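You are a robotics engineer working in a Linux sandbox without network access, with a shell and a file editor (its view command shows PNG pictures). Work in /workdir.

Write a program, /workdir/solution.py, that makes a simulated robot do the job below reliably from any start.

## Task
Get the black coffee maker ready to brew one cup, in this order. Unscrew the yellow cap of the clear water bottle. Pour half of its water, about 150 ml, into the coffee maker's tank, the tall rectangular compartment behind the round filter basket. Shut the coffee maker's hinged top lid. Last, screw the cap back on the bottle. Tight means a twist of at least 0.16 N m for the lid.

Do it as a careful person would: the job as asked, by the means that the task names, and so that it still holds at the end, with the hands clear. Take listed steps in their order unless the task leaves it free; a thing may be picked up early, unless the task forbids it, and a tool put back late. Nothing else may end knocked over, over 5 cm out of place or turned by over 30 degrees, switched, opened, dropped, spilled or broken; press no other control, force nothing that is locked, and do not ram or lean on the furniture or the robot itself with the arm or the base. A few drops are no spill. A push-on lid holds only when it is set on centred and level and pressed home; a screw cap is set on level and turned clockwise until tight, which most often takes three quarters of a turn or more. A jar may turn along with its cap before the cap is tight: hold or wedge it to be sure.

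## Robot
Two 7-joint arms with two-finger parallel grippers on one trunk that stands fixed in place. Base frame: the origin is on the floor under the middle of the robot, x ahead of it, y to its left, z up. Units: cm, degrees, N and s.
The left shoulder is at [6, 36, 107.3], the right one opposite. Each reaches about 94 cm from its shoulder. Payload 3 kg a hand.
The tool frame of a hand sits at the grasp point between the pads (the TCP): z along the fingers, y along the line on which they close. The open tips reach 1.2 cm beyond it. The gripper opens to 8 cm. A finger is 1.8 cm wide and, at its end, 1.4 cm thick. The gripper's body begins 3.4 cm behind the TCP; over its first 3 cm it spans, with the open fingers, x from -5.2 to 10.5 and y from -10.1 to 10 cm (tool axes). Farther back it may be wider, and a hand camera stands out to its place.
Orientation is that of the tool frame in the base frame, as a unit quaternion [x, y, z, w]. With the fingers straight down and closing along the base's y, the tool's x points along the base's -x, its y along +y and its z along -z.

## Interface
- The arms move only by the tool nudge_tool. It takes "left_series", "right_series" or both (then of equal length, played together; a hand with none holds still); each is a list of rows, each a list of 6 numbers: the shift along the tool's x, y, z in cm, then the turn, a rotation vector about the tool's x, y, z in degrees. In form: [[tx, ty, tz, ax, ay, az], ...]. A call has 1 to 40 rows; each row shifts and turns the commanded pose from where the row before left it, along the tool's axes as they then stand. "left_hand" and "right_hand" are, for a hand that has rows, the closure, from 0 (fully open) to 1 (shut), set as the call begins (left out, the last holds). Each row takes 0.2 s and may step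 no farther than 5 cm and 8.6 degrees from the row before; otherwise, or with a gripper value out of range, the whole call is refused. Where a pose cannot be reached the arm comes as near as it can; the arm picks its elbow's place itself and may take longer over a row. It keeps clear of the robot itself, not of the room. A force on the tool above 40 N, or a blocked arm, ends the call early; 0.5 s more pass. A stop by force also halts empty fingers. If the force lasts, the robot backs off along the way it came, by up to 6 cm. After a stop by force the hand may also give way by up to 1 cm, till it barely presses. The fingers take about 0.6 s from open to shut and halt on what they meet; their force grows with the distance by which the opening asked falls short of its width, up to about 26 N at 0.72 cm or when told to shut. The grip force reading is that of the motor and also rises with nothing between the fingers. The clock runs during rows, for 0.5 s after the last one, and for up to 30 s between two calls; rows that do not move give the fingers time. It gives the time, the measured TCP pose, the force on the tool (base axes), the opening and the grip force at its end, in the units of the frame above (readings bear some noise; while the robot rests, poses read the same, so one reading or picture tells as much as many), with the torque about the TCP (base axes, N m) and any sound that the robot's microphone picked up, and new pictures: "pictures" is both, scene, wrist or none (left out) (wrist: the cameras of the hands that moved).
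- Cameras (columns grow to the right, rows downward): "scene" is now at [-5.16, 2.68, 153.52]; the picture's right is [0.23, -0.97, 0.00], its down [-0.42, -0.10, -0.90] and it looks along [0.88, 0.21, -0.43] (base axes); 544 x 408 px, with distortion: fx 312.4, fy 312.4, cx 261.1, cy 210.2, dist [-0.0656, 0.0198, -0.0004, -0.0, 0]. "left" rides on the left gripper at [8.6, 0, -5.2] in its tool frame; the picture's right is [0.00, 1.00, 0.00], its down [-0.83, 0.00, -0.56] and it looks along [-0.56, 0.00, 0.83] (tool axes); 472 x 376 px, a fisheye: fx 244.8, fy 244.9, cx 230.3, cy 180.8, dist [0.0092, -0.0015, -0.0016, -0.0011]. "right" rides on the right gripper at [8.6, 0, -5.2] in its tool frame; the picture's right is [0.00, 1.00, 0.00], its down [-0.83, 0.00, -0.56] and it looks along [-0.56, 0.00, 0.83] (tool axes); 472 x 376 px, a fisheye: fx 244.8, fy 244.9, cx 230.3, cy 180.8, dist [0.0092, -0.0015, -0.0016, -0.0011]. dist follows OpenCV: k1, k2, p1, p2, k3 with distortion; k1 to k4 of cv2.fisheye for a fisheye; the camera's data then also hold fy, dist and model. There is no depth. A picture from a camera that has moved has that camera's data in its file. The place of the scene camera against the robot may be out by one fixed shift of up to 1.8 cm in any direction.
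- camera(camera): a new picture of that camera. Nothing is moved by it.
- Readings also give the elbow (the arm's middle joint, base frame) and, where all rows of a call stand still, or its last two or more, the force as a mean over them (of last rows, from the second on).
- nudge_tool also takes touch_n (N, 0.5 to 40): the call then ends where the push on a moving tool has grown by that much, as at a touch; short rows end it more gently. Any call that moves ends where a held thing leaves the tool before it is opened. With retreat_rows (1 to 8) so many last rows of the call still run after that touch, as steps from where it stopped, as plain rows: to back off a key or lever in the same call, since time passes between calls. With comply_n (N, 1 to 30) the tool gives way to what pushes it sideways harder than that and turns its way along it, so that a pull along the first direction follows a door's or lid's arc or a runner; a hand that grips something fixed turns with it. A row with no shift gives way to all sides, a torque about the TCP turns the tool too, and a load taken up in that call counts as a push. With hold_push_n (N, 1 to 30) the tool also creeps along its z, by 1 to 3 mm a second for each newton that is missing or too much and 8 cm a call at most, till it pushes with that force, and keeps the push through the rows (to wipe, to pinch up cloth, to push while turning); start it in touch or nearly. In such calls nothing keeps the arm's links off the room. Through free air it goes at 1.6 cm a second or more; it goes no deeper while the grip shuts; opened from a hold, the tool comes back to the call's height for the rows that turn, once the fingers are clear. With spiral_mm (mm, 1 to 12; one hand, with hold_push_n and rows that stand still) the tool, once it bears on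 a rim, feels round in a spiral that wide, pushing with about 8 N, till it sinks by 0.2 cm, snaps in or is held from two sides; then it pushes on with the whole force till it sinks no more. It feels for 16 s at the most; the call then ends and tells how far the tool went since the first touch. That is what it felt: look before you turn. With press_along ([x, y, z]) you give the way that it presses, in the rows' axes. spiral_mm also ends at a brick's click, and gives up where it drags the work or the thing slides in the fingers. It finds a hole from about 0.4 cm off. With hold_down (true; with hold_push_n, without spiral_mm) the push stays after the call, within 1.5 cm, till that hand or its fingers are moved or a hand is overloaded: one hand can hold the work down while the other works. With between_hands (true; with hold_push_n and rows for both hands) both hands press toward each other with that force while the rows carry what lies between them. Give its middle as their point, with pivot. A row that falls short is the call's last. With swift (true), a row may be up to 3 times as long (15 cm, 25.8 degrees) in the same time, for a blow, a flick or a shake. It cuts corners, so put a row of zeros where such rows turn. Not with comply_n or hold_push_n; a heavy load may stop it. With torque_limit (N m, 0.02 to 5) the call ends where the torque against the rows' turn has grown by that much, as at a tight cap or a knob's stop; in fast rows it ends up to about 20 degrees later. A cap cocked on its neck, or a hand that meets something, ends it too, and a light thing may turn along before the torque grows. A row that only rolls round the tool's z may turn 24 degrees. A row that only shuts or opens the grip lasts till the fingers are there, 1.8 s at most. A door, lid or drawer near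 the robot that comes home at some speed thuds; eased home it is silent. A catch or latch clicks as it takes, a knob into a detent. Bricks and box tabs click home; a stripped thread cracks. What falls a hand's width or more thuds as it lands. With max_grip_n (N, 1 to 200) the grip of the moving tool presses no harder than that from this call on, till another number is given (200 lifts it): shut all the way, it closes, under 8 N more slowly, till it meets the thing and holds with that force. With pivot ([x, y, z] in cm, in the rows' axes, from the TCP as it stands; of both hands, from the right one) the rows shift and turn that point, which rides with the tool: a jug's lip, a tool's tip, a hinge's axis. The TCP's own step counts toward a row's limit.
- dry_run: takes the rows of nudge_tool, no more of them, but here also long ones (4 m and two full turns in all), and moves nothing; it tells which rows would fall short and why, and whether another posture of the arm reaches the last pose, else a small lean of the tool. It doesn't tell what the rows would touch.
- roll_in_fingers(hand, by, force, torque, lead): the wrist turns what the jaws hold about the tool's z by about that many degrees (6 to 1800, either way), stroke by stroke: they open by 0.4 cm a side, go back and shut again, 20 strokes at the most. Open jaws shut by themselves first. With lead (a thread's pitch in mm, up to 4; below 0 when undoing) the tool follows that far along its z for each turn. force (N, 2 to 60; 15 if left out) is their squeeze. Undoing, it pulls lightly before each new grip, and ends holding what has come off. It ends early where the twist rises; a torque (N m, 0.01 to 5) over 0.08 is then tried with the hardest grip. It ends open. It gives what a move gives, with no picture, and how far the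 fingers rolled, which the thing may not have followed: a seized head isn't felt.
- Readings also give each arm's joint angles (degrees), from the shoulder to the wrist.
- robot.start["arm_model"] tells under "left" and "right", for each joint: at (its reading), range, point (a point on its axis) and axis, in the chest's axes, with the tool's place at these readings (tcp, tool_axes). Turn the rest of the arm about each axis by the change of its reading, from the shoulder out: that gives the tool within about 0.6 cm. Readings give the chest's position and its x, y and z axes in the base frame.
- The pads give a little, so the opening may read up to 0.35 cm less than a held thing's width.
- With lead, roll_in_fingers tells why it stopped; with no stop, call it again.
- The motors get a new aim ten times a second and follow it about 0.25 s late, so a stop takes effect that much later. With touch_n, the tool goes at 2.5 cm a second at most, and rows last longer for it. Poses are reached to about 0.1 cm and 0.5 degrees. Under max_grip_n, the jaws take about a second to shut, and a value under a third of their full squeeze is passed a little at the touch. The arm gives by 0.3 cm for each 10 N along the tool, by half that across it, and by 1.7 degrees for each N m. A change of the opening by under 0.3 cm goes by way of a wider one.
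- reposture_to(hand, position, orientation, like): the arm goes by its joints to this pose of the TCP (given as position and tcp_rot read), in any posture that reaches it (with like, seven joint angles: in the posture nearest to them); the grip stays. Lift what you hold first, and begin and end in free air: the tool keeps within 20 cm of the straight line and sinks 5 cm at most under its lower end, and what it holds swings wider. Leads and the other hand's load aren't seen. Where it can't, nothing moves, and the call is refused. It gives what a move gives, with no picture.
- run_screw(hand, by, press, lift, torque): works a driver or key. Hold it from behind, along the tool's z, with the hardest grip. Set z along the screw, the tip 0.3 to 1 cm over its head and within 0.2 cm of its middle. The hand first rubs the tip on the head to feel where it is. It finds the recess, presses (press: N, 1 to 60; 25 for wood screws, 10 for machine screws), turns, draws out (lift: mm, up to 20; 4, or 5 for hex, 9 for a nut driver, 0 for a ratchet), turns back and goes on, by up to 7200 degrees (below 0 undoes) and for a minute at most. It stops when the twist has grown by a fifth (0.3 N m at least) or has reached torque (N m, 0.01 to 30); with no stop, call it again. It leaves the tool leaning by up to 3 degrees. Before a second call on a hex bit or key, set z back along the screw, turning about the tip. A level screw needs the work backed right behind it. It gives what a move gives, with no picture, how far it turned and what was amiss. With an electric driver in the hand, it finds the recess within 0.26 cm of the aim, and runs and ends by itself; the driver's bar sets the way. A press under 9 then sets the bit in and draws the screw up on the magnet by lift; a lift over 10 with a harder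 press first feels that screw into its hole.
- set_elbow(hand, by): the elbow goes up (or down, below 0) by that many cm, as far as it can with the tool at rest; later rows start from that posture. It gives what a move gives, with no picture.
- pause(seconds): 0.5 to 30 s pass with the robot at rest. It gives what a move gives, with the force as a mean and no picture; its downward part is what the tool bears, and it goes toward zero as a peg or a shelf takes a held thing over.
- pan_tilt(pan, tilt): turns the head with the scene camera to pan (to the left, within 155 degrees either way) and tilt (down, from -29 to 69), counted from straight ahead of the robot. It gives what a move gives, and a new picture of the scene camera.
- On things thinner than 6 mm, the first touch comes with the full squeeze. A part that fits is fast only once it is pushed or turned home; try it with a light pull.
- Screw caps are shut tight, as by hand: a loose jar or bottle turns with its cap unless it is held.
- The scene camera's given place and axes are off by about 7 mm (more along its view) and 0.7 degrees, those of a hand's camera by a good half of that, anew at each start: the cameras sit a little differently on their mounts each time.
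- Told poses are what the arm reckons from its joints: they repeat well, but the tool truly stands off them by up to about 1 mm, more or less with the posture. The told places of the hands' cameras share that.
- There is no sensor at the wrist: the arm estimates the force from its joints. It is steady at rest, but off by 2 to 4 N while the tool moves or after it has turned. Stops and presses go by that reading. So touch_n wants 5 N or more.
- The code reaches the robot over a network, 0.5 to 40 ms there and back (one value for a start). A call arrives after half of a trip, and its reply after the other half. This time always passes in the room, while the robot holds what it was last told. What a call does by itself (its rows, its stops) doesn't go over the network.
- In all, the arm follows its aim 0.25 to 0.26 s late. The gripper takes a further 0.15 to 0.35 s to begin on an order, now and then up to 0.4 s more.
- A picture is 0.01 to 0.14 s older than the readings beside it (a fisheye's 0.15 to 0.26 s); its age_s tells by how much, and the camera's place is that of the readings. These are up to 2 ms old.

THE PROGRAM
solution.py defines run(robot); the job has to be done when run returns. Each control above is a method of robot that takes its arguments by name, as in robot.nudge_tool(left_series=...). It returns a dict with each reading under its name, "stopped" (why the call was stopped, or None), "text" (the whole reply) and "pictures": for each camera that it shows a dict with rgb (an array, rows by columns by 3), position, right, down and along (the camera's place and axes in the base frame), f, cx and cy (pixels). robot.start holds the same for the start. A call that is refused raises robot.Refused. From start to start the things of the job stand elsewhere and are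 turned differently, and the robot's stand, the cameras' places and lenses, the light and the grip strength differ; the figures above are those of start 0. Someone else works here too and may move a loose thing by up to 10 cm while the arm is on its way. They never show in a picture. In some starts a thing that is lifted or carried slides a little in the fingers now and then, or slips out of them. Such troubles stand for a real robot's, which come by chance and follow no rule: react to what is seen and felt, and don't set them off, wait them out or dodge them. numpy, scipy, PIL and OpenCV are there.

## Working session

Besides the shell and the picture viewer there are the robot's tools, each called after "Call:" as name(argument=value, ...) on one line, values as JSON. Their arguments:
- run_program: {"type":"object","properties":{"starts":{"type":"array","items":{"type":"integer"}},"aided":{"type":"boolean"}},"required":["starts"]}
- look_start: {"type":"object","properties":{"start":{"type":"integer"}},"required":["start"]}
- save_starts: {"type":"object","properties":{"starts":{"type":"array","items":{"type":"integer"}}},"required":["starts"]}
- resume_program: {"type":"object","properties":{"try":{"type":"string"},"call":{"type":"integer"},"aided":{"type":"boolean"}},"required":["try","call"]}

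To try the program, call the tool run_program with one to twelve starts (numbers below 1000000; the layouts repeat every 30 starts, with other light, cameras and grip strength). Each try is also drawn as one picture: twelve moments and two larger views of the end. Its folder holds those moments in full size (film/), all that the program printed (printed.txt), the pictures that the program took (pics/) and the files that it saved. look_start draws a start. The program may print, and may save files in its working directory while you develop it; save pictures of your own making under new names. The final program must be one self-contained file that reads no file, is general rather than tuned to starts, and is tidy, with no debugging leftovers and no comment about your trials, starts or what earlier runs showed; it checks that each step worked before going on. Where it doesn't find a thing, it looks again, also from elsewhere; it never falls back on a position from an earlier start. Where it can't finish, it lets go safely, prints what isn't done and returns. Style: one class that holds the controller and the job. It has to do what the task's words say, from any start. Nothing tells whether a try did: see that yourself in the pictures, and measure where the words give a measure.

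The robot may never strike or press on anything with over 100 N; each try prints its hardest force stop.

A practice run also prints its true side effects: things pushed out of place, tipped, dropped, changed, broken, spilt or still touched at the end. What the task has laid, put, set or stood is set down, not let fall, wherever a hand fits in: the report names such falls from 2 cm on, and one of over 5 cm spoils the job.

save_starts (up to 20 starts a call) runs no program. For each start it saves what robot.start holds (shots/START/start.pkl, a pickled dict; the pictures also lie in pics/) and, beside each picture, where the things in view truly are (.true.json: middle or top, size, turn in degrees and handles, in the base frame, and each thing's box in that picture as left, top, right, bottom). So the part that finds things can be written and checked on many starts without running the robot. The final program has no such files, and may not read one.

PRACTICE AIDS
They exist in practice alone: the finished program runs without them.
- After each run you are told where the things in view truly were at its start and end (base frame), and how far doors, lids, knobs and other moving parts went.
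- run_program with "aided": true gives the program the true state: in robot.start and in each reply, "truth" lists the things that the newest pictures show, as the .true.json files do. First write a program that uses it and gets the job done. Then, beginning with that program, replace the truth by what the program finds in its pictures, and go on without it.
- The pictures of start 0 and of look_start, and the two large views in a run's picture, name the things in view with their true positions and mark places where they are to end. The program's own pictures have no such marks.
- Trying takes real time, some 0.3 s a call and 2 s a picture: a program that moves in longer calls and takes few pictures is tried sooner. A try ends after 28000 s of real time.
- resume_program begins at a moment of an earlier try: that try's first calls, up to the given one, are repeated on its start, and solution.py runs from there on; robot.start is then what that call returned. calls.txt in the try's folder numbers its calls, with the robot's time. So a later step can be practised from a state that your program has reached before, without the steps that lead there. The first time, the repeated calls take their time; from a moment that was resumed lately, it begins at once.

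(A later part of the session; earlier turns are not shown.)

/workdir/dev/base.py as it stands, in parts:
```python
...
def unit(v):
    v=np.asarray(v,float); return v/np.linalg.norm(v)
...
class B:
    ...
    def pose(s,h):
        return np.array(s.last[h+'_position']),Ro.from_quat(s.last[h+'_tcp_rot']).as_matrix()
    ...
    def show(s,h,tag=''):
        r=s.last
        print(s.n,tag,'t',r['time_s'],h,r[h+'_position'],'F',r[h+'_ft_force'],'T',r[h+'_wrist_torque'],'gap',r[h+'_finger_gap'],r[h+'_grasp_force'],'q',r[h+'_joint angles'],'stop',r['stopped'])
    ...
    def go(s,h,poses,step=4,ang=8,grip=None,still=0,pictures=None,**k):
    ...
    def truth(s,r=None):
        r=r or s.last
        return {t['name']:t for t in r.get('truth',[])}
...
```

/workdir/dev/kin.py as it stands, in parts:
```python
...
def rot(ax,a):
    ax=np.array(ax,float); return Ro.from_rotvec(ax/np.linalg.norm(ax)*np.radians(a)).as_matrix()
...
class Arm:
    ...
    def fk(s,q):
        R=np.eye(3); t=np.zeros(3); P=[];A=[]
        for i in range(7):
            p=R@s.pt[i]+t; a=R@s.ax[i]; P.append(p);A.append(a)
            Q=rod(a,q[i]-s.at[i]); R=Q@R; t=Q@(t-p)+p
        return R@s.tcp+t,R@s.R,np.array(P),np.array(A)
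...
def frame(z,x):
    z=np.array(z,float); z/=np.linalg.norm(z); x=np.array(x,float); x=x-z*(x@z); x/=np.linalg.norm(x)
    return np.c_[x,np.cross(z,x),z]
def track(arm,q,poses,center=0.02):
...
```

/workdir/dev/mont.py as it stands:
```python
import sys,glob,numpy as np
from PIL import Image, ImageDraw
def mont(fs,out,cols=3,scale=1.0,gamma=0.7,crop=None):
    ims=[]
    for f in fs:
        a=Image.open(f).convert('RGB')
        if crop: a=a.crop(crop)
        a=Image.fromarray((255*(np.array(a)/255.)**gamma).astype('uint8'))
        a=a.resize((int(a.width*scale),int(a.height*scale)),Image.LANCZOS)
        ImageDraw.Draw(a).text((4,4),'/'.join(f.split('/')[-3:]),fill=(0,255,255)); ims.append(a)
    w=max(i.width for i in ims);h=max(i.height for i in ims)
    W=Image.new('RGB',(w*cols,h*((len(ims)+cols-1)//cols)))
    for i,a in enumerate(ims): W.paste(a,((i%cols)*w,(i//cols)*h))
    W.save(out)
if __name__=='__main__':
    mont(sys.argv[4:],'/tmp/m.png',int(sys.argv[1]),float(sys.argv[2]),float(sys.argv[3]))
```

```bash
cd /workdir; cut -c1-230 runs/006_start7/printed.txt | head -22; P=runs/006_start7/pics; ls $P/*.png | xargs -n1 basename | tr '\n' ' '; python3 dev/mont.py 3 1.0 0.8 $(ls $P/*left.png | tail -5) $(ls $P/*scene.png | tail -10 | sed -n '1p;4p;7p;10p')
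```

```text
1 go err 0.10 0.37 t 120.4 right [82.72, -19.43, 104.54] F [1.3, 2.4, -3.6] T [0.17, -0.18, 0.44] gap 6.35 41.0 q [-5.5, 39.2, 8.6, 84.0, 88.2, 63.9, -121.9] stop None
2 go err 0.14 0.12 t 124.3 left [58.03, -12.98, 99.36] F [0.0, 0.6, -2.3] T [-0.27, -0.13, 0.0] gap 3.08 40.6 q [41.2, 33.7, 2.6, 81.7, -1.6, 64.6, 89.1] stop None
3 go err 0.11 0.12 t 125.8 left [57.83, -12.91, 93.41] F [-0.9, 1.1, -2.1] T [-0.5, -0.2, 0.14] gap 3.08 41.0 q [41.4, 36.9, 2.5, 85.4, -1.8, 57.7, 89.3] stop None
4 go err 0.27 0.12 t 128.6 left [57.91, -12.96, 92.67] F [-1.0, 2.1, 0.8] T [-0.2, -0.08, 0.07] gap 3.08 40.2 q [41.4, 37.6, 2.5, 85.4, -1.8, 57.0, 89.3] stop stopped in row 11 (left hand): the force on the tool changed by as much
{'water bottle': ([82.8, -19.1, 103.7], 0, -136.0, None), 'coffee maker lid': ([71.1, 16.7, 130.0], None, None, 100.0), 'lid': ([57.9, -12.9, 92.1], 0, 137.0, None)} {'stopped': "stopped in row 11 (left hand): the force on the too
5 still t 130.5 left [57.91, -13.02, 92.69] F [1.1, -0.6, -0.7] T [0.25, 0.15, 0.02] gap 7.98 0.0 q [41.6, 37.8, 2.4, 85.0, -2.1, 57.4, 89.5] stop None
6 go err 0.05 0.16 t 131.6 left [57.88, -12.99, 99.36] F [0.1, 2.3, -2.0] T [-0.03, -0.03, -0.11] gap 7.98 0.1 q [41.3, 33.5, 2.6, 82.0, -1.5, 64.4, 89.1] stop None
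{'water bottle': ([82.8, -19.1, 103.7], 0, -136.0, None), 'coffee maker lid': ([71.1, 16.7, 130.0], None, None, 100.0), 'lid': ([57.9, -12.9, 92.0], 0, 137.0, None)}
7 go err 0.10 0.36 t 134.5 left [45.98, -4.98, 119.46] F [0.0, -1.6, 0.5] T [0.65, 0.07, -0.03] gap 7.98 0.1 q [37.9, 1.7, 8.0, 98.3, -0.3, 79.9, 45.6] stop None
8 go err 0.07 0.18 t 137.0 left [47.85, 22.7, 132.14] F [0.1, -2.6, 2.8] T [0.66, 0.07, -0.05] gap 0.0 32.8 q [35.6, -49.3, -16.8, 148.6, -17.1, 19.8, 4.9] stop None
9 go err 0.25 0.46 t 138.6 left [62.73, 22.75, 132.27] F [-7.6, 0.1, 4.4] T [0.05, -0.19, -0.48] gap 0.0 32.5 q [52.4, -24.9, -36.1, 128.4, -7.4, 12.6, -8.3] stop None
10 go err 0.08 0.27 t 141.1 left [62.93, 19.77, 132.54] F [-5.7, 0.1, 3.8] T [0.34, 0.08, -0.55] gap 0.0 32.9 q [50.2, -21.7, -31.9, 126.7, -8.3, 12.4, -4.0] stop None
100 {'water bottle': ([82.7, -19.1, 103.7], 0, -136.0, None), 'coffee maker lid': ([72.2, 14.5, 130.5], None, None, 84.4), 'lid': ([57.9, -12.9, 92.0], 0, 137.0, None)} {'stopped': None, "left joints allow a turn about the tool's 
11 go err 0.27 0.50 t 142.8 left [63.05, 18.8, 132.78] F [-4.0, -1.5, -0.7] T [0.59, -0.22, -0.41] gap 0.0 32.4 q [49.5, -20.7, -30.5, 125.8, -8.9, 12.7, -2.7] stop None
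95 {'water bottle': ([82.8, -19.1, 103.7], 0, -136.0, None), 'coffee maker lid': ([72.2, 13.9, 130.4], None, None, 79.7), 'lid': ([57.9, -12.9, 92.0], 0, 137.0, None)} {'stopped': None, "left joints allow a turn about the tool's z
12 go err 0.14 0.59 t 144.5 left [62.86, 17.54, 133.53] F [-1.1, -0.5, 2.4] T [0.52, 0.14, -0.12] gap 0.0 32.2 q [49.3, -20.1, -29.1, 124.6, -8.7, 13.6, -1.0] stop None
88 {'water bottle': ([82.8, -19.1, 103.7], 0, -136.0, None), 'coffee maker lid': ([71.1, 12.9, 130.0], None, None, 72.5), 'lid': ([57.9, -12.9, 92.0], 0, 137.0, None)} {'stopped': None, "left joints allow a turn about the tool's z
13 go err 0.05 0.42 t 146.4 left [62.95, 15.96, 133.64] F [-1.2, -0.4, 1.5] T [0.43, -0.18, -0.19] gap 0.0 32.4 q [48.6, -18.6, -27.3, 123.3, -9.3, 13.9, 0.6] stop None
80 {'water bottle': ([82.8, -19.1, 103.7], 0, -136.0, None), 'coffee maker lid': ([71.1, 12.3, 129.8], None, None, 67.5), 'lid': ([57.9, -12.9, 92.0], 0, 137.0, None)} {'stopped': None, "left joints allow a turn about the tool's z
14 go err 0.05 0.13 t 148.6 left [62.88, 13.93, 133.63] F [-0.1, -0.2, 3.8] T [0.51, 0.35, -0.4] gap 0.0 32.3 q [47.5, -17.0, -24.9, 122.6, -10.6, 13.0, 3.4] stop None
70 {'water bottle': ([82.8, -19.1, 103.7], 0, -136.0, None), 'coffee maker lid': ([71.1, 11.5, 129.5], None, None, 61.8), 'lid': ([57.9, -12.9, 92.0], 0, 137.0, None)} {'stopped': None, "left joints allow a turn about the tool's z
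15 go err 0.10 0.19 t 150.9 left [62.99, 11.08, 133.0] F [-2.3, -1.0, 2.6] T [0.27, -0.01, 0.01] gap 0.0 32.8 q [45.9, -14.1, -21.6, 121.2, -12.5, 12.1, 7.6] stop None
076_right.png 076_scene.png 078_left.png 078_scene.png 080_left.png 080_scene.png 082_left.png 082_scene.png 084_left.png 084_scene.png 085_left.png 085_scene.png 086_scene.png 087_scene.png 088_scene.png 089_scene.png 090_scene.png 091_scene.png 092_scene.png 093_scene.png 094_scene.png 
```

View /tmp/m.png

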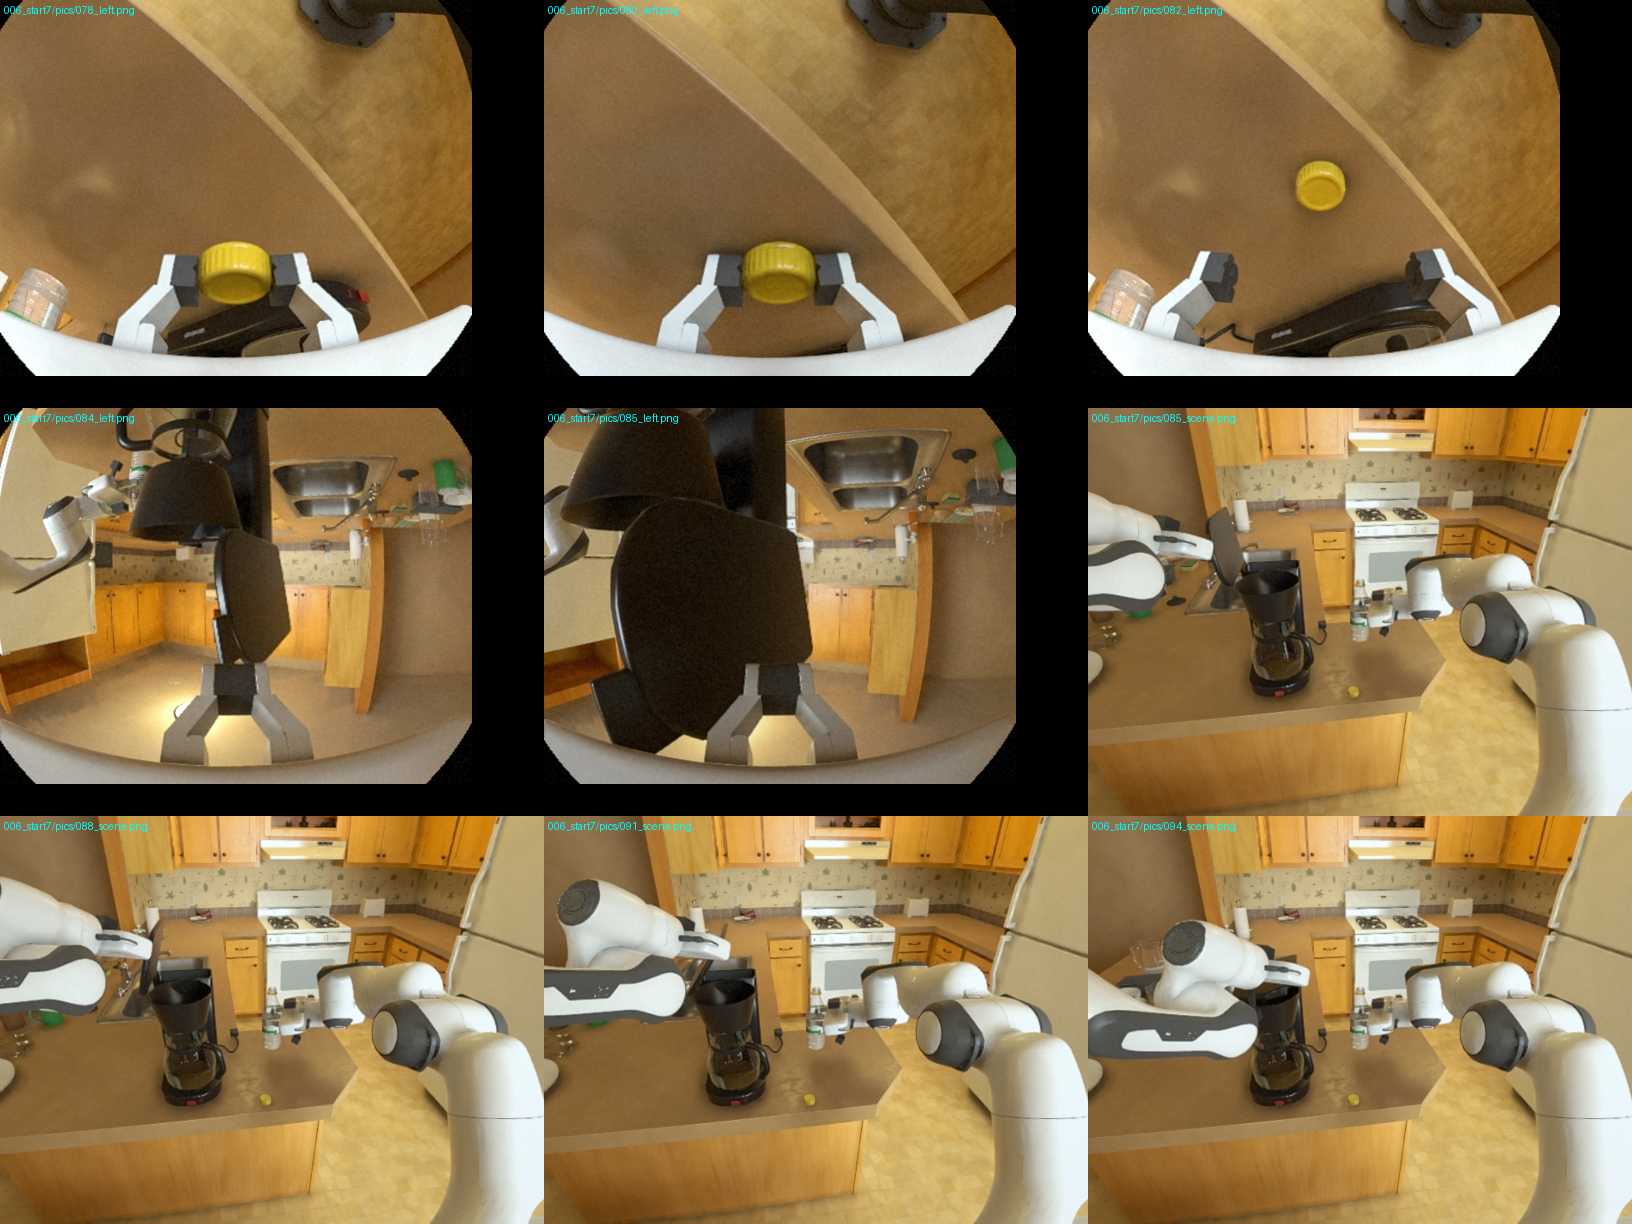

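```bash
cd /workdir/dev; cat > coll.py <<'EOF'
from kin import *
A=np.array; Z=A([0,0,1.])
def box(lo,hi,s=0.8):
    g=[np.linspace(a,b,max(2,int((b-a)/s)+1)) for a,b in zip(lo,hi)]
    return np.stack(np.meshgrid(*g),-1).reshape(-1,3)
def ball(c,r):
    v=np.random.RandomState(0).randn(150,3); return c+r*v/np.linalg.norm(v,axis=1)[:,None]
t=np.linspace(0,6.28,30)
HAND={'body':np.vstack([box([-2.2,-10.1,-5],[2.2,10.1,-3.4]),box([-3.2,-10.3,-10],[3.2,10.3,-5])]),'box':box([-5.2,-1.6,-6.6],[-2,1.6,-3.4]),'cam':ball(A([8.8,0,-5.6]),2.3),
 'wrist':A([[5.6*np.cos(a),5.6*np.sin(a),z] for a in t for z in np.arange(-26,-10,1.)]),'knob':box([-2,-9,-14],[2,9,-10])}
def sbox(P,lo,hi):
    c=(A(lo)+hi)/2; h=(A(hi)-A(lo))/2; q=np.abs(P-c)-h
    return np.linalg.norm(np.maximum(q,0),axis=1)+np.minimum(q.max(1),0)
def scyl(P,c,zs,rs):
    r=np.hypot(P[:,0]-c[0],P[:,1]-c[1])-np.interp(P[:,2],zs,rs); z=np.maximum(zs[0]-P[:,2],P[:,2]-zs[-1])
    return np.hypot(np.maximum(r,0),np.maximum(z,0))+np.minimum(np.maximum(r,z),0)
def parts(P,lid=100):
    a=np.radians(lid); Q=P-[0,7.9,30.9]; Q=np.c_[Q[:,0],Q@[0,-np.cos(a),np.sin(a)],Q@[0,np.sin(a),np.cos(a)]]
    Hh=(P-[-3.9,0,0])@rot(Z,-125)
    return {'tank':sbox(P,[4.4,-7.9,0],[12.5,7.9,30.5]),'basket':scyl(P,[-3.9,0],[20,30.5],[5.6,7.7]),'pot':scyl(P,[-3.9,0],[0,4,4.1,12,18.4],[8.7,8.7,7,7,5]),
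      'handle':sbox(Hh,[5,-1.2,7],[12.4,1.2,18]),'lid':np.minimum(sbox(Q,[-5,0,-0.4],[12.4,15.8,1.2]),scyl(Q,[-3.9,7.9],[-.4,1.2],[8.2,8.2])),'tab':sbox(Q,[-13.7,8.9,0],[-9,13.4,1]),'counter':sbox(P,[-18,-51,-4],[25,100,0])}
def clear(p,R,cm,lid=100,extra=None):
    best=[]
    for n,X in {**HAND,**(extra or {})}.items():
        for m,d in parts(X@R.T+p-cm,lid).items(): best.append((round(float(d.min()),1),n,m))
    return sorted(best)[:3]
def armclear(arm,q,cm,lid=100):
    P=arm.fk(q)[2]; X=P[3]+(P[5]-P[3])*np.linspace(0,1,20)[:,None]
    return min((round(float(d.min())-6.5,1),m) for m,d in parts(X-cm,lid).items())
def side(yaw,pitch,up=-1):
    z=[np.cos(np.radians(yaw))*np.cos(np.radians(pitch)),np.sin(np.radians(yaw))*np.cos(np.radians(pitch)),-np.sin(np.radians(pitch))]
    return frame(z,[0,0,up])
if __name__=='__main__':
    np.set_printoptions(suppress=True,linewidth=200)
    l=Arm('left'); r=Arm('right')
    for cm in (A([75.9,2,91.4]),A([65.9,12,91.4])):
        q=l.at; print('lid',cm)
        def lp(a,off=2.2):
            Q=rot([-1,0,0],a); R=rot([-1,0,0],a*0.85)@side(0,58); return cm+[0,7.9,30.9]+Q@[-7,-11,off],R
        q=track(l,q,[(lp(100,8)[0]-[15,0,0],lp(60)[1]),lp(100,8)],0)
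        for a in (100,75,50,25,0):
            q=track(l,q,[lp(a)],0); print('     ',a,clear(*lp(a),cm,a),armclear(l,q,cm,a))
    R0=side(0,10); up=R0.T@Z; foot=A([0,0,0.5])-11.5*up; mouth=foot+21.3*up
    bot=A([foot+R0.T@[np.interp(h,[0,13.3,15,19,19.5,20.3,20.4],[3.2,3.2,2.85,1.3,1.6,1.6,1.35])*np.cos(a),np.interp(h,[0,13.3,15,19,19.5,20.3,20.4],[3.2,3.2,2.85,1.3,1.6,1.6,1.35])*np.sin(a),h] for a in t for h in np.arange(0,21.4,0.3)])
    for cm in (A([75.9,12,91.4]),A([65.9,2,91.4])):
      for yw in (42,25):
        print('pour',cm,yw)
        az=100; d=A([np.cos(np.radians(az)),np.sin(np.radians(az)),0]); M=cm+[8.6,-4,35.]
        def pp(a):
            R=rot(np.cross(Z,d),a)@side(np.interp(a,[0,75],[55,yw]),10,-1)
            m=M-d*np.interp(a,[0,45,70],[14,8,0])+Z*np.interp(a,[0,45,70,90],[-3,0,0.5,-0.7])
            return m-R@mouth,R
        q=A([5.7, 27.0, 9.2, 89.7, 101.9, 40.3, -119.6])
        for a in (0,25,45,60,70,80,91):
            q=track(r,q,[pp(a)],0); print('     ',a,clear(*pp(a),cm,100,{'bottle':bot}),armclear(r,q,cm))
EOF
python3 coll.py
python3 -c "
from mont import *
mont(['/workdir/shots/%d/pics/000_%s.png'%(s,h) for s in (1,4,5) for h in ('left','right')],'/tmp/m.png',2,2.2,0.8,(50,235,420,376))"
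```

```text
lid [75.9  2.  91.4]
[ 54.  20. 132.] q [ 40. -34. -21. 133.  33.  33.  12.] err 0.00 margin 41 elbow [ -1.  46. 138.] wrist [ 36.  31. 139.]
[ 69.  20. 132.] q [ 80. -13. -68. 111.  88.  43. -21.] err 0.00 margin 44 elbow [ 13.  41. 139.] wrist [ 51.  33. 136.]
[ 69.  14. 133.] q [ 83.  -8. -67. 108.  94.  40. -21.] err 0.00 margin 64 elbow [ 13.  38. 139.] wrist [ 51.  27. 137.]
      100 [(1.9, 'cam', 'tab'), (2.2, 'body', 'lid'), (2.3, 'body', 'tab')] (11.3, 'tab')
[ 69.   9. 133.] q [ 82.  -2. -62. 102.  66.  35.  -2.] err 0.00 margin 68 elbow [ 14.  34. 139.] wrist [ 50.  21. 140.]
      75 [(1.9, 'cam', 'tab'), (2.3, 'body', 'lid'), (2.4, 'body', 'tab')] (11.6, 'tab')
[ 69.   5. 132.] q [ 83.   7. -62.  96.  41.  38.  14.] err 0.00 margin 68 elbow [ 14.  29. 138.] wrist [ 51.  15. 140.]
      50 [(1.9, 'cam', 'tab'), (2.5, 'body', 'lid'), (2.6, 'body', 'tab')] (11.9, 'tab')
[ 69.   1. 129.] q [ 84.  18. -64.  88.  26.  47.  21.] err 0.00 margin 74 elbow [ 15.  24. 136.] wrist [ 51.   9. 140.]
      25 [(1.8, 'cam', 'tab'), (2.6, 'body', 'lid'), (2.8, 'body', 'tab')] (11.9, 'tab')
[ 69.  -1. 125.] q [ 84.  30. -66.  81.  15.  56.  23.] err 0.00 margin 69 elbow [ 15.  18. 133.] wrist [ 51.   2. 138.]
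      0 [(1.8, 'cam', 'tab'), (2.7, 'body', 'lid'), (2.9, 'body', 'tab')] (11.8, 'tab')
lid [65.9 12.  91.4]
[ 44.  30. 132.] q [ 32. -58. -24. 146.  20.  44.  16.] err 0.00 margin 28 elbow [-12.  51. 130.] wrist [ 26.  41. 138.]
[ 59.  30. 132.] q [ 71. -53. -56. 133.  48.  24.  -3.] err 0.00 margin 30 elbow [  5.  59. 130.] wrist [ 40.  42. 133.]
[ 59.  24. 133.] q [ 78. -51. -53. 132.  51.  17.  -4.] err 0.00 margin 41 elbow [  8.  58. 131.] wrist [ 40.  37. 134.]
      100 [(1.9, 'cam', 'tab'), (2.2, 'body', 'lid'), (2.3, 'body', 'tab')] (11.4, 'tab')
[ 59.  19. 133.] q [ 64. -33. -42. 127.  38.  26.   9.] err 0.00 margin 43 elbow [  6.  49. 137.] wrist [ 41.  31. 138.]
      75 [(1.9, 'cam', 'tab'), (2.3, 'body', 'lid'), (2.4, 'body', 'tab')] (11.8, 'tab')
[ 59.  15. 132.] q [ 52. -23. -28. 122.  18.  32.  22.] err 0.00 margin 48 elbow [  6.  43. 139.] wrist [ 41.  26. 140.]
      50 [(1.9, 'cam', 'tab'), (2.5, 'body', 'lid'), (2.6, 'body', 'tab')] (12.0, 'tab')
[ 59.  11. 129.] q [ 44. -16. -17. 117.  -3.  40.  34.] err 0.00 margin 53 elbow [  7.  38. 140.] wrist [ 42.  20. 140.]
      25 [(1.8, 'cam', 'tab'), (2.6, 'body', 'lid'), (2.8, 'body', 'tab')] (12.0, 'tab')
[ 59.   9. 125.] q [ 41. -10.  -9. 114. -23.  50.  42.] err 0.00 margin 58 elbow [  9.  35. 140.] wrist [ 42.  15. 139.]
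      0 [(1.8, 'cam', 'tab'), (2.7, 'body', 'lid'), (2.9, 'body', 'tab')] (12.1, 'tab')
pour [75.9 12.  91.4] 42
[ 87.  -6. 114.] q [  11.   40.    9.   72.   96.   36. -112.] err 0.00 margin 59 elbow [ 32. -30. 126.] wrist [ 69. -18. 121.]
      0 [(6.7, 'bottle', 'tank'), (7.8, 'body', 'tank'), (8.9, 'body', 'basket')] (15.6, 'handle')
[ 87.  -7. 116.] q [ 22.  37.  -3.  72.  70.  25. -99.] err 0.00 margin 58 elbow [ 30. -27. 128.] wrist [ 67. -14. 124.]
      25 [(5.8, 'bottle', 'tank'), (7.1, 'body', 'tank'), (8.1, 'body', 'basket')] (12.7, 'basket')
[ 87.  -7. 120.] q [ 33.  36. -18.  71.  47.  22. -84.] err 0.00 margin 55 elbow [ 28. -24. 128.] wrist [ 66. -13. 126.]
      45 [(4.5, 'bottle', 'tank'), (6.9, 'body', 'tank'), (7.4, 'body', 'basket')] (11.5, 'basket')
[ 86.  -4. 122.] q [ 44.  40. -31.  67.  30.  23. -72.] err 0.00 margin 55 elbow [ 28. -21. 127.] wrist [ 65.  -9. 127.]
      60 [(2.0, 'bottle', 'tank'), (4.3, 'body', 'basket'), (4.6, 'body', 'tank')] (8.9, 'basket')
[ 86.  -1. 124.] q [ 49.  44. -40.  62.  21.  27. -66.] err 0.00 margin 55 elbow [ 27. -20. 126.] wrist [ 64.  -6. 128.]
      70 [(0.8, 'bottle', 'tank'), (1.9, 'body', 'basket'), (2.7, 'body', 'tank')] (7.3, 'basket')
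[ 86.  -2. 125.] q [ 51.  45. -45.  60.  15.  29. -66.] err 0.00 margin 54 elbow [ 27. -19. 125.] wrist [ 64.  -6. 129.]
      80 [(1.3, 'bottle', 'tank'), (2.8, 'body', 'basket'), (3.4, 'body', 'tank')] (7.5, 'basket')
[ 86.  -2. 126.] q [ 52.  48. -49.  56.   9.  33. -68.] err 0.00 margin 50 elbow [ 27. -18. 125.] wrist [ 64.  -5. 130.]
      91 [(1.8, 'bottle', 'tank'), (3.5, 'body', 'basket'), (3.9, 'body', 'tank')] (7.5, 'basket')
pour [75.9 12.  91.4] 25
[ 87.  -6. 114.] q [  11.   40.    9.   72.   96.   36. -112.] err 0.00 margin 59 elbow [ 32. -30. 126.] wrist [ 69. -18. 121.]
      0 [(6.7, 'bottle', 'tank'), (7.8, 'body', 'tank'), (8.9, 'body', 'basket')] (15.6, 'handle')
[ 87.  -7. 116.] q [  23.   37.   -2.   73.   74.   17. -101.] err 0.00 margin 50 elbow [ 30. -26. 128.] wrist [ 66. -12. 123.]
      25 [(5.8, 'bottle', 'tank'), (6.1, 'body', 'tank'), (7.3, 'body', 'basket')] (10.9, 'basket')
[ 87.  -7. 120.] q [ 38.  37. -21.  74.  50.   9. -84.] err 0.00 margin 42 elbow [ 28. -23. 128.] wrist [ 65. -10. 123.]
      45 [(4.5, 'bottle', 'tank'), (5.4, 'body', 'tank'), (6.6, 'body', 'basket')] (9.0, 'basket')
[ 86.  -4. 122.] q [ 53.  44. -43.  72.  36.   7. -68.] err 0.00 margin 40 elbow [ 26. -18. 126.] wrist [ 64.  -7. 122.]
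      60 [(2.0, 'bottle', 'tank'), (2.9, 'body', 'tank'), (3.4, 'body', 'basket')] (6.6, 'basket')
[ 86.  -1. 124.] q [ 60.  51. -56.  70.  30.   8. -61.] err 0.00 margin 41 elbow [ 26. -16. 124.] wrist [ 64.  -5. 122.]
      70 [(0.8, 'bottle', 'tank'), (1.2, 'body', 'basket'), (1.4, 'body', 'tank')] (4.9, 'basket')
[ 86.  -2. 125.] q [ 62.  54. -62.  70.  26.   8. -62.] err 0.00 margin 41 elbow [ 26. -15. 123.] wrist [ 64.  -6. 123.]
      80 [(1.3, 'bottle', 'tank'), (2.2, 'body', 'tank'), (2.6, 'body', 'basket')] (5.2, 'basket')
[ 86.  -2. 126.] q [ 63.  56. -66.  69.  22.  10. -65.] err 0.00 margin 42 elbow [ 25. -15. 122.] wrist [ 64.  -6. 124.]
      91 [(1.8, 'bottle', 'tank'), (2.9, 'body', 'tank'), (3.1, 'box', 'tank')] (5.4, 'basket')
pour [65.9  2.  91.4] 42
[ 77. -16. 114.] q [   1.   17.    9.  105.  105.   46. -124.] err 0.00 margin 59 elbow [ 23. -34. 135.] wrist [ 59. -28. 122.]
      0 [(6.7, 'bottle', 'tank'), (7.8, 'body', 'tank'), (8.9, 'body', 'basket')] (15.9, 'basket')
[ 77. -17. 116.] q [   8.   13.    7.  103.   84.   26. -120.] err 0.00 margin 59 elbow [ 21. -33. 136.] wrist [ 58. -23. 126.]
      25 [(5.8, 'bottle', 'tank'), (7.1, 'body', 'tank'), (8.1, 'body', 'basket')] (12.0, 'basket')
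[ 77. -17. 120.] q [  15.   11.    3.  105.   54.   13. -103.] err 0.00 margin 46 elbow [ 20. -32. 137.] wrist [ 56. -20. 127.]
      45 [(4.5, 'bottle', 'tank'), (6.9, 'body', 'tank'), (7.4, 'body', 'basket')] (10.0, 'basket')
[ 76. -14. 122.] q [ 30.  10. -12. 107.  13.   8. -72.] err 0.00 margin 41 elbow [ 19. -31. 137.] wrist [ 55. -19. 127.]
      60 [(2.0, 'bottle', 'tank'), (4.3, 'body', 'basket'), (4.6, 'body', 'tank')] (8.9, 'basket')
[ 76. -11. 124.] q [ 44.  11. -27. 104. -13.  11. -52.] err 0.00 margin 42 elbow [ 18. -29. 137.] wrist [ 55. -18. 129.]
      70 [(0.8, 'bottle', 'tank'), (1.9, 'body', 'basket'), (2.7, 'body', 'tank')] (9.0, 'basket')
[ 76. -12. 125.] q [ 50.  11. -34. 102. -28.  14. -45.] err 0.00 margin 45 elbow [ 18. -29. 137.] wrist [ 55. -19. 130.]
      80 [(1.3, 'bottle', 'tank'), (2.8, 'body', 'basket'), (3.4, 'body', 'tank')] (10.0, 'basket')
[ 76. -12. 126.] q [ 54.  12. -37.  99. -40.  20. -43.] err 0.00 margin 50 elbow [ 18. -29. 137.] wrist [ 55. -18. 132.]
      91 [(1.8, 'bottle', 'tank'), (3.5, 'body', 'basket'), (3.9, 'body', 'tank')] (10.5, 'basket')
pour [65.9  2.  91.4] 25
[ 77. -16. 114.] q [   1.   17.    9.  105.  105.   46. -124.] err 0.00 margin 59 elbow [ 23. -34. 135.] wrist [ 59. -28. 122.]
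      0 [(6.7, 'bottle', 'tank'), (7.8, 'body', 'tank'), (8.9, 'body', 'basket')] (15.9, 'basket')
[ 77. -17. 116.] q [   9.   13.    8.  104.   93.   19. -126.] err 0.00 margin 52 elbow [ 21. -33. 136.] wrist [ 57. -21. 126.]
      25 [(5.8, 'bottle', 'tank'), (6.1, 'body', 'tank'), (7.3, 'body', 'basket')] (10.4, 'basket')
[ 77. -17. 120.] q [  16.   13.    7.  103.   74.   -0. -120.] err 0.00 margin 33 elbow [ 20. -31. 136.] wrist [ 55. -16. 127.]
      45 [(4.5, 'bottle', 'tank'), (5.4, 'body', 'tank'), (6.6, 'body', 'basket')] (6.4, 'basket')
[ 76. -14. 122.] q [ 56.  16. -35. 107.  45.  -9. -93.] err 0.00 margin 24 elbow [ 18. -26. 136.] wrist [ 54. -13. 123.]
      60 [(2.0, 'bottle', 'tank'), (2.9, 'body', 'tank'), (3.4, 'body', 'basket')] (3.5, 'basket')
[ 76. -11. 124.] q [ 78.  26. -59. 106.  44.  -9. -90.] err 0.00 margin 24 elbow [ 17. -20. 134.] wrist [ 53. -11. 123.]
      70 [(0.8, 'bottle', 'tank'), (1.2, 'body', 'basket'), (1.4, 'body', 'tank')] (1.4, 'basket')
[ 76. -12. 125.] q [ 82.  31. -66. 106.  42. -10. -92.] err 0.00 margin 23 elbow [ 16. -18. 133.] wrist [ 53. -11. 122.]
      80 [(1.3, 'bottle', 'tank'), (2.2, 'body', 'tank'), (2.6, 'body', 'basket')] (1.4, 'basket')
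[ 76. -12. 126.] q [ 86.  36. -73. 106.  39.  -8. -95.] err 0.00 margin 24 elbow [ 15. -16. 131.] wrist [ 53. -11. 123.]
      91 [(1.8, 'bottle', 'tank'), (2.9, 'body', 'tank'), (3.1, 'box', 'tank')] (1.5, 'basket')
```

View /tmp/m.png

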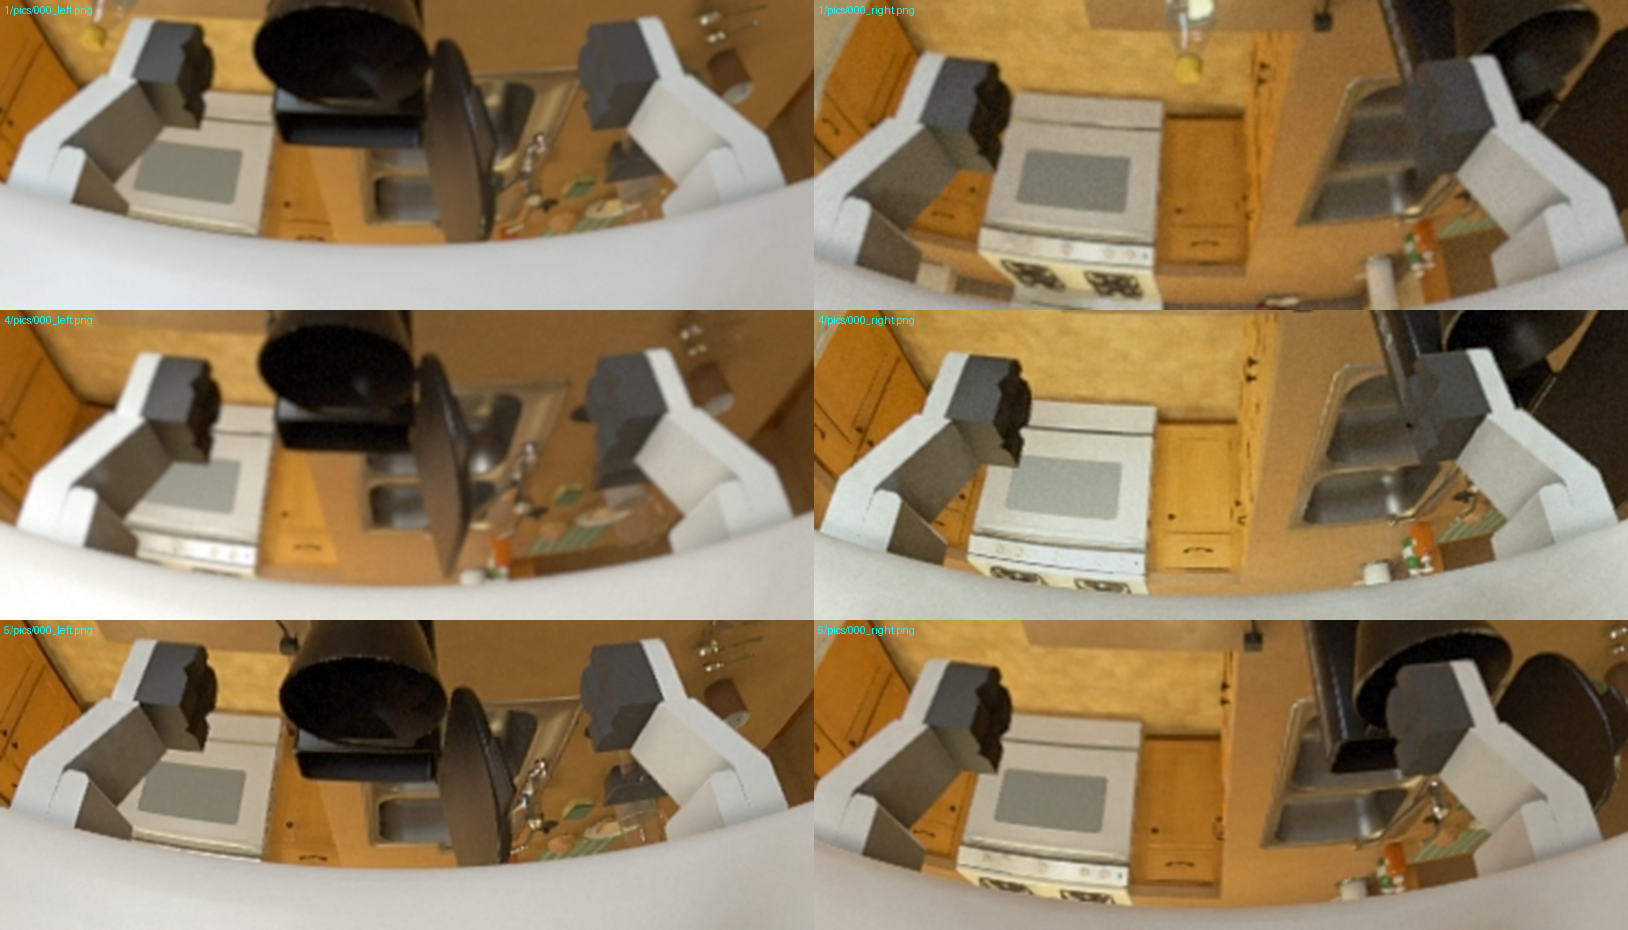

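```bash
cd /workdir/dev; cat > e6.py <<'EOF'
A=np.array; Z=A([0,0,1.])
def extra(r): return {k:v for k,v in r.items() if not k.startswith(('left','right','chest','head')) and k not in('text','pictures','truth','time_s') and v is not None}
class C(B):
    log=[]
    def call(s,name,**k):
        r=B.call(s,name,**k); T=s.truth(r); o=''
        for h,n in (('right','water bottle'),('left','lid')):
            if n in T:
                p,R=s.pose(h); v=R.T@(A(T[n]['centre'])-p)
                o+=' | %s %s tilt %s yaw %s'%(n,T[n]['centre'],T[n]['tilt'],T[n]['yaw'])+(' inhand %s'%v if np.linalg.norm(v)<8 else '')
        if 'coffee maker lid' in T: o+=' top %s'%T['coffee maker lid']['now']
        print('   #',s.n,s.tag,o,extra(r))
        s.log.append(dict(r,tag=s.tag,n=s.n))
        return r
def run(robot):
    b=C(robot)
    try: job(b)
    finally: pickle.dump([dict(robot.start,tag='start',n=0)]+b.log,open('log.pkl','wb'))
def job(b):
    T=b.truth(); cm=A(T['coffee maker']['centre']); cm[2]=91.4
    def bottle(): return A([*b.truth()['water bottle']['centre'][:2],91.4])
    home=bottle()
    D=frame([0,0,-1],[-1,0,0]); b.tag='look'
    b.go('left',[([36,30,136],side(-20,70,-1))],still=1,pictures='wrist')
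    b.call('pan_tilt',pan=-5,tilt=30)
    r=b.call('reposture_to',hand='right',position=[58,-42,128],orientation=list(Ro.from_matrix(side(60,45,-1)).as_quat()),like=[0,10,0,100,80,60,-110]); b.show('right')
    b.go('right',[],still=1,pictures='both')
    for k in range(3):
        bp=bottle(); b.tag='above'
        yaw=np.degrees(np.arctan2(bp[1]+36,bp[0]-6))+55
        R=side(yaw,10,-1); g=bp+11.5*Z-0.4*R[:,2]
        b.go('right',[(g-14*R[:,2]+18*Z,side(yaw,45,-1))],pictures='both',still=1)
        if np.linalg.norm(bottle()-bp)>1: print('MOVED'); continue
        b.tag='pre'
        b.go('right',[(g-9*R[:,2],R)],pictures='wrist',still=1)
        if np.linalg.norm(bottle()-bp)>0.3: print('MOVED'); continue
        break
    b.tag='in'
    b.go('right',[(g,R)],step=1.5,pictures='wrist',still=1)
    b.tag='grip'
    b.go('right',[],grip=1,still=6,pictures='wrist')
    p,R=b.pose('right'); foot=R.T@(bottle()-p); up=R.T@Z; mouth=foot+21.3*up; Rg=R
    b.tag='lift'
    b.go('right',[(p+1.5*Z,R)],step=1,still=1,pictures='wrist')
    w=cm+[-12.5,-20.5,0]; d=unit(np.r_[A([6,36])-w[:2],0])
    Rw=rot(np.cross(Z,d),10)@rot(Z,75-yaw)@R; Ru=rot(Z,70-yaw)@R
    def at(x,R=Ru): return (x-R@foot,R)
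    lane=min(bp[1],cm[1]-24); b.tag='work'
    b.go('right',[at(A([bp[0],lane,92.9]),R),at(w+[0,-3,1.5]),at(w+1.0*Z,Rw)],step=2,ang=4,still=1,pictures='both')
    u=Rw@up; top=w+Z+21.6*u
    L=frame(-u,d); b.tag='caplook'
    b.go('left',[(cm+[-30,-8,40],D),(top+[-10,4,14],L),(top+5*u,L)],still=1,pictures='wrist')
    L2=L@rot(Z,-80)
    b.go('left',[(top+5*u,L2)],still=1,pictures='wrist')
    top=A(b.truth()['lid']['centre'])+0.65*u; b.tag='oncap'
    b.go('left',[(top+4*u,L),(top,L)],step=1,still=1,pictures='wrist')
    b.tag='unscrew'
    r=b.call('roll_in_fingers',hand='left',by=-900,force=25,torque=1.0,lead=-3); b.show('left')
    p,L=b.pose('left')
    b.go('left',[(p+4*u,L)],grip=1,step=1,still=1,pictures='wrist')
    b.tag='gauge0'; G=at(cm+[10,-19,1.5],rot(Z,75-yaw)@R)
    b.go('right',[at(w+[2,-5,1.5]),at(cm+[8,-25,1.5]),G],step=2,ang=4,still=2,pictures='wrist')
    L=frame(-Z,[-1,-1,0]); b.tag='capdown'
    b.go('left',[(w+24*Z,L),(w+2.2*Z,L)],pictures='wrist',still=2)
    b.go('left',[(w+1.0*Z,L)],step=0.15,touch_n=6)
    b.go('left',[],still=3,grip=0.0)
    b.go('left',[(w+7*Z,L)],pictures='wrist',still=1)
    b.tag='away'
    b.go('left',[(w+24*Z,L),(w+[-14,8,32],D),(cm+[-28,18,42],side(-15,58,-1))],still=1,pictures='wrist')
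    az=100; dd=A([np.cos(np.radians(az)),np.sin(np.radians(az)),0]); M=cm+[8.6,-4,35.3]
    def pp(a):
        R=rot(np.cross(Z,dd),a)@rot(Z,np.interp(a,[0,75],[55,38])-yaw)@Rg
        m=M-dd*np.interp(a,[0,45,73],[14,8,0])+Z*np.interp(a,[0,45,70,90],[-3,0,0.8,-0.5])
        return m-R@mouth,R
    b.tag='pour0'
    b.go('right',[pp(0)]+[pp(a) for a in range(5,46,5)],step=2,ang=6,still=1,pictures='wrist')
    b.tag='pour1'
    b.go('right',[pp(a) for a in range(48,79,3)],step=2,ang=5,still=1,pictures='wrist')
    b.tag='pour2'
    b.go('right',[pp(a) for a in np.arange(78.5,90.3,0.4)],ang=1,still=10,pictures='wrist')
    print('tilt',np.degrees(np.arccos(b.pose('right')[1][2]@up)))
    b.tag='gauge1'
    b.go('right',[pp(a) for a in range(84,-1,-6)]+[G],step=2,ang=7,still=8,pictures='wrist')
    def lp(a,off=2.4):
        Q=rot([-1,0,0],a); R=rot([-1,0,0],a*0.85)@side(0,58,-1); return cm+[0,7.9,30.9]+Q@[-7,-11,off],R
    b.tag='lid0'
    b.go('left',[(lp(100,7)[0]-[12,0,0],lp(100)[1]),lp(100,7)],grip=1,still=1,pictures='both')
    b.tag='lid1'
    b.go('left',[lp(a) for a in range(100,9,-5)],step=1.1,still=2,pictures='wrist')
    b.tag='lid2'
    b.go('left',[lp(0),lp(0,1)],step=0.15,touch_n=6,pictures='wrist')
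    b.tag='lid3'
    b.go('left',[lp(0,8),(cm+[-28,0,42],side(0,58,-1))],still=1,pictures='both')
    b.tag='capfind'
    b.go('left',[(w+[-14,8,32],D),(w+24*Z,L),(w+7*Z,L)],grip=0,pictures='both',still=1)
    c=A(b.truth()['lid']['centre']); b.tag='cappick'
    b.go('left',[(c+4*Z,L),(c+0.75*Z,L)],step=1,pictures='wrist',still=1)
    b.go('left',[],grip=1,still=6,pictures='wrist')
    b.tag='capup'; L=L2
    b.go('left',[(c+22*Z,frame(-Z,[-1,-1,0])),(top+4.5*u,L)],pictures='wrist',still=1)
    b.tag='work2'
    b.go('right',[at(cm+[8,-25,1.5]),at(w+[2,-5,1.5]),at(w+Z,Rw)],step=2,ang=4,still=2,pictures='wrist')
    b.tag='neck'
    b.go('left',[],pictures='wrist',still=1)
    L=frame(-u,d)
    b.go('left',[(top+4.5*u,L)],pictures='wrist',still=1)
    T=b.truth(); p,_=b.pose('left'); seat=A(T['water bottle']['centre'])+10.3*u; off=A(T['lid']['centre'])-p
    b.tag='seat'
    b.go('left',[(seat-off+1.8*u,L)],step=1,pictures='wrist',still=2)
    b.go('left',[(seat-off,L)],step=0.1,touch_n=6,pictures='wrist'); print('height',(b.pose('left')[0]+off-seat)@u)
    b.tag='screw'
    r=b.call('roll_in_fingers',hand='left',by=720,force=25,torque=0.3,lead=3); b.show('left')
    p,L=b.pose('left'); print('height',(p+off-seat)@u)
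    b.go('left',[],pictures='wrist',still=3,grip=0)
    b.go('left',[(p+5*u,L)],pictures='wrist',still=1)
    b.tag='end'
    b.go('left',[(w+[-14,8,34],D),([36,25,136],D)])
    b.go('right',[at(w+[0,-3,1.5]),at(A([bp[0],lane,92.9]),Rg),at(bp+1.0*Z,Rg)],step=2,ang=4,still=2,pictures='wrist')
    b.go('right',[at(bp-0.5*Z,Rg)],step=0.15,touch_n=6,pictures='wrist')
    b.go('right',[],grip=0,still=4)
    p,R=b.pose('right')
    b.go('right',[(p-9*R[:,2],R)],step=2,still=1,pictures='wrist')
    b.go('right',[(p-14*R[:,2]+18*Z,side(yaw,45,-1))],pictures='both',still=1)
EOF
cat base.py e6.py > ../solution.py
```

```text
(no output)
```

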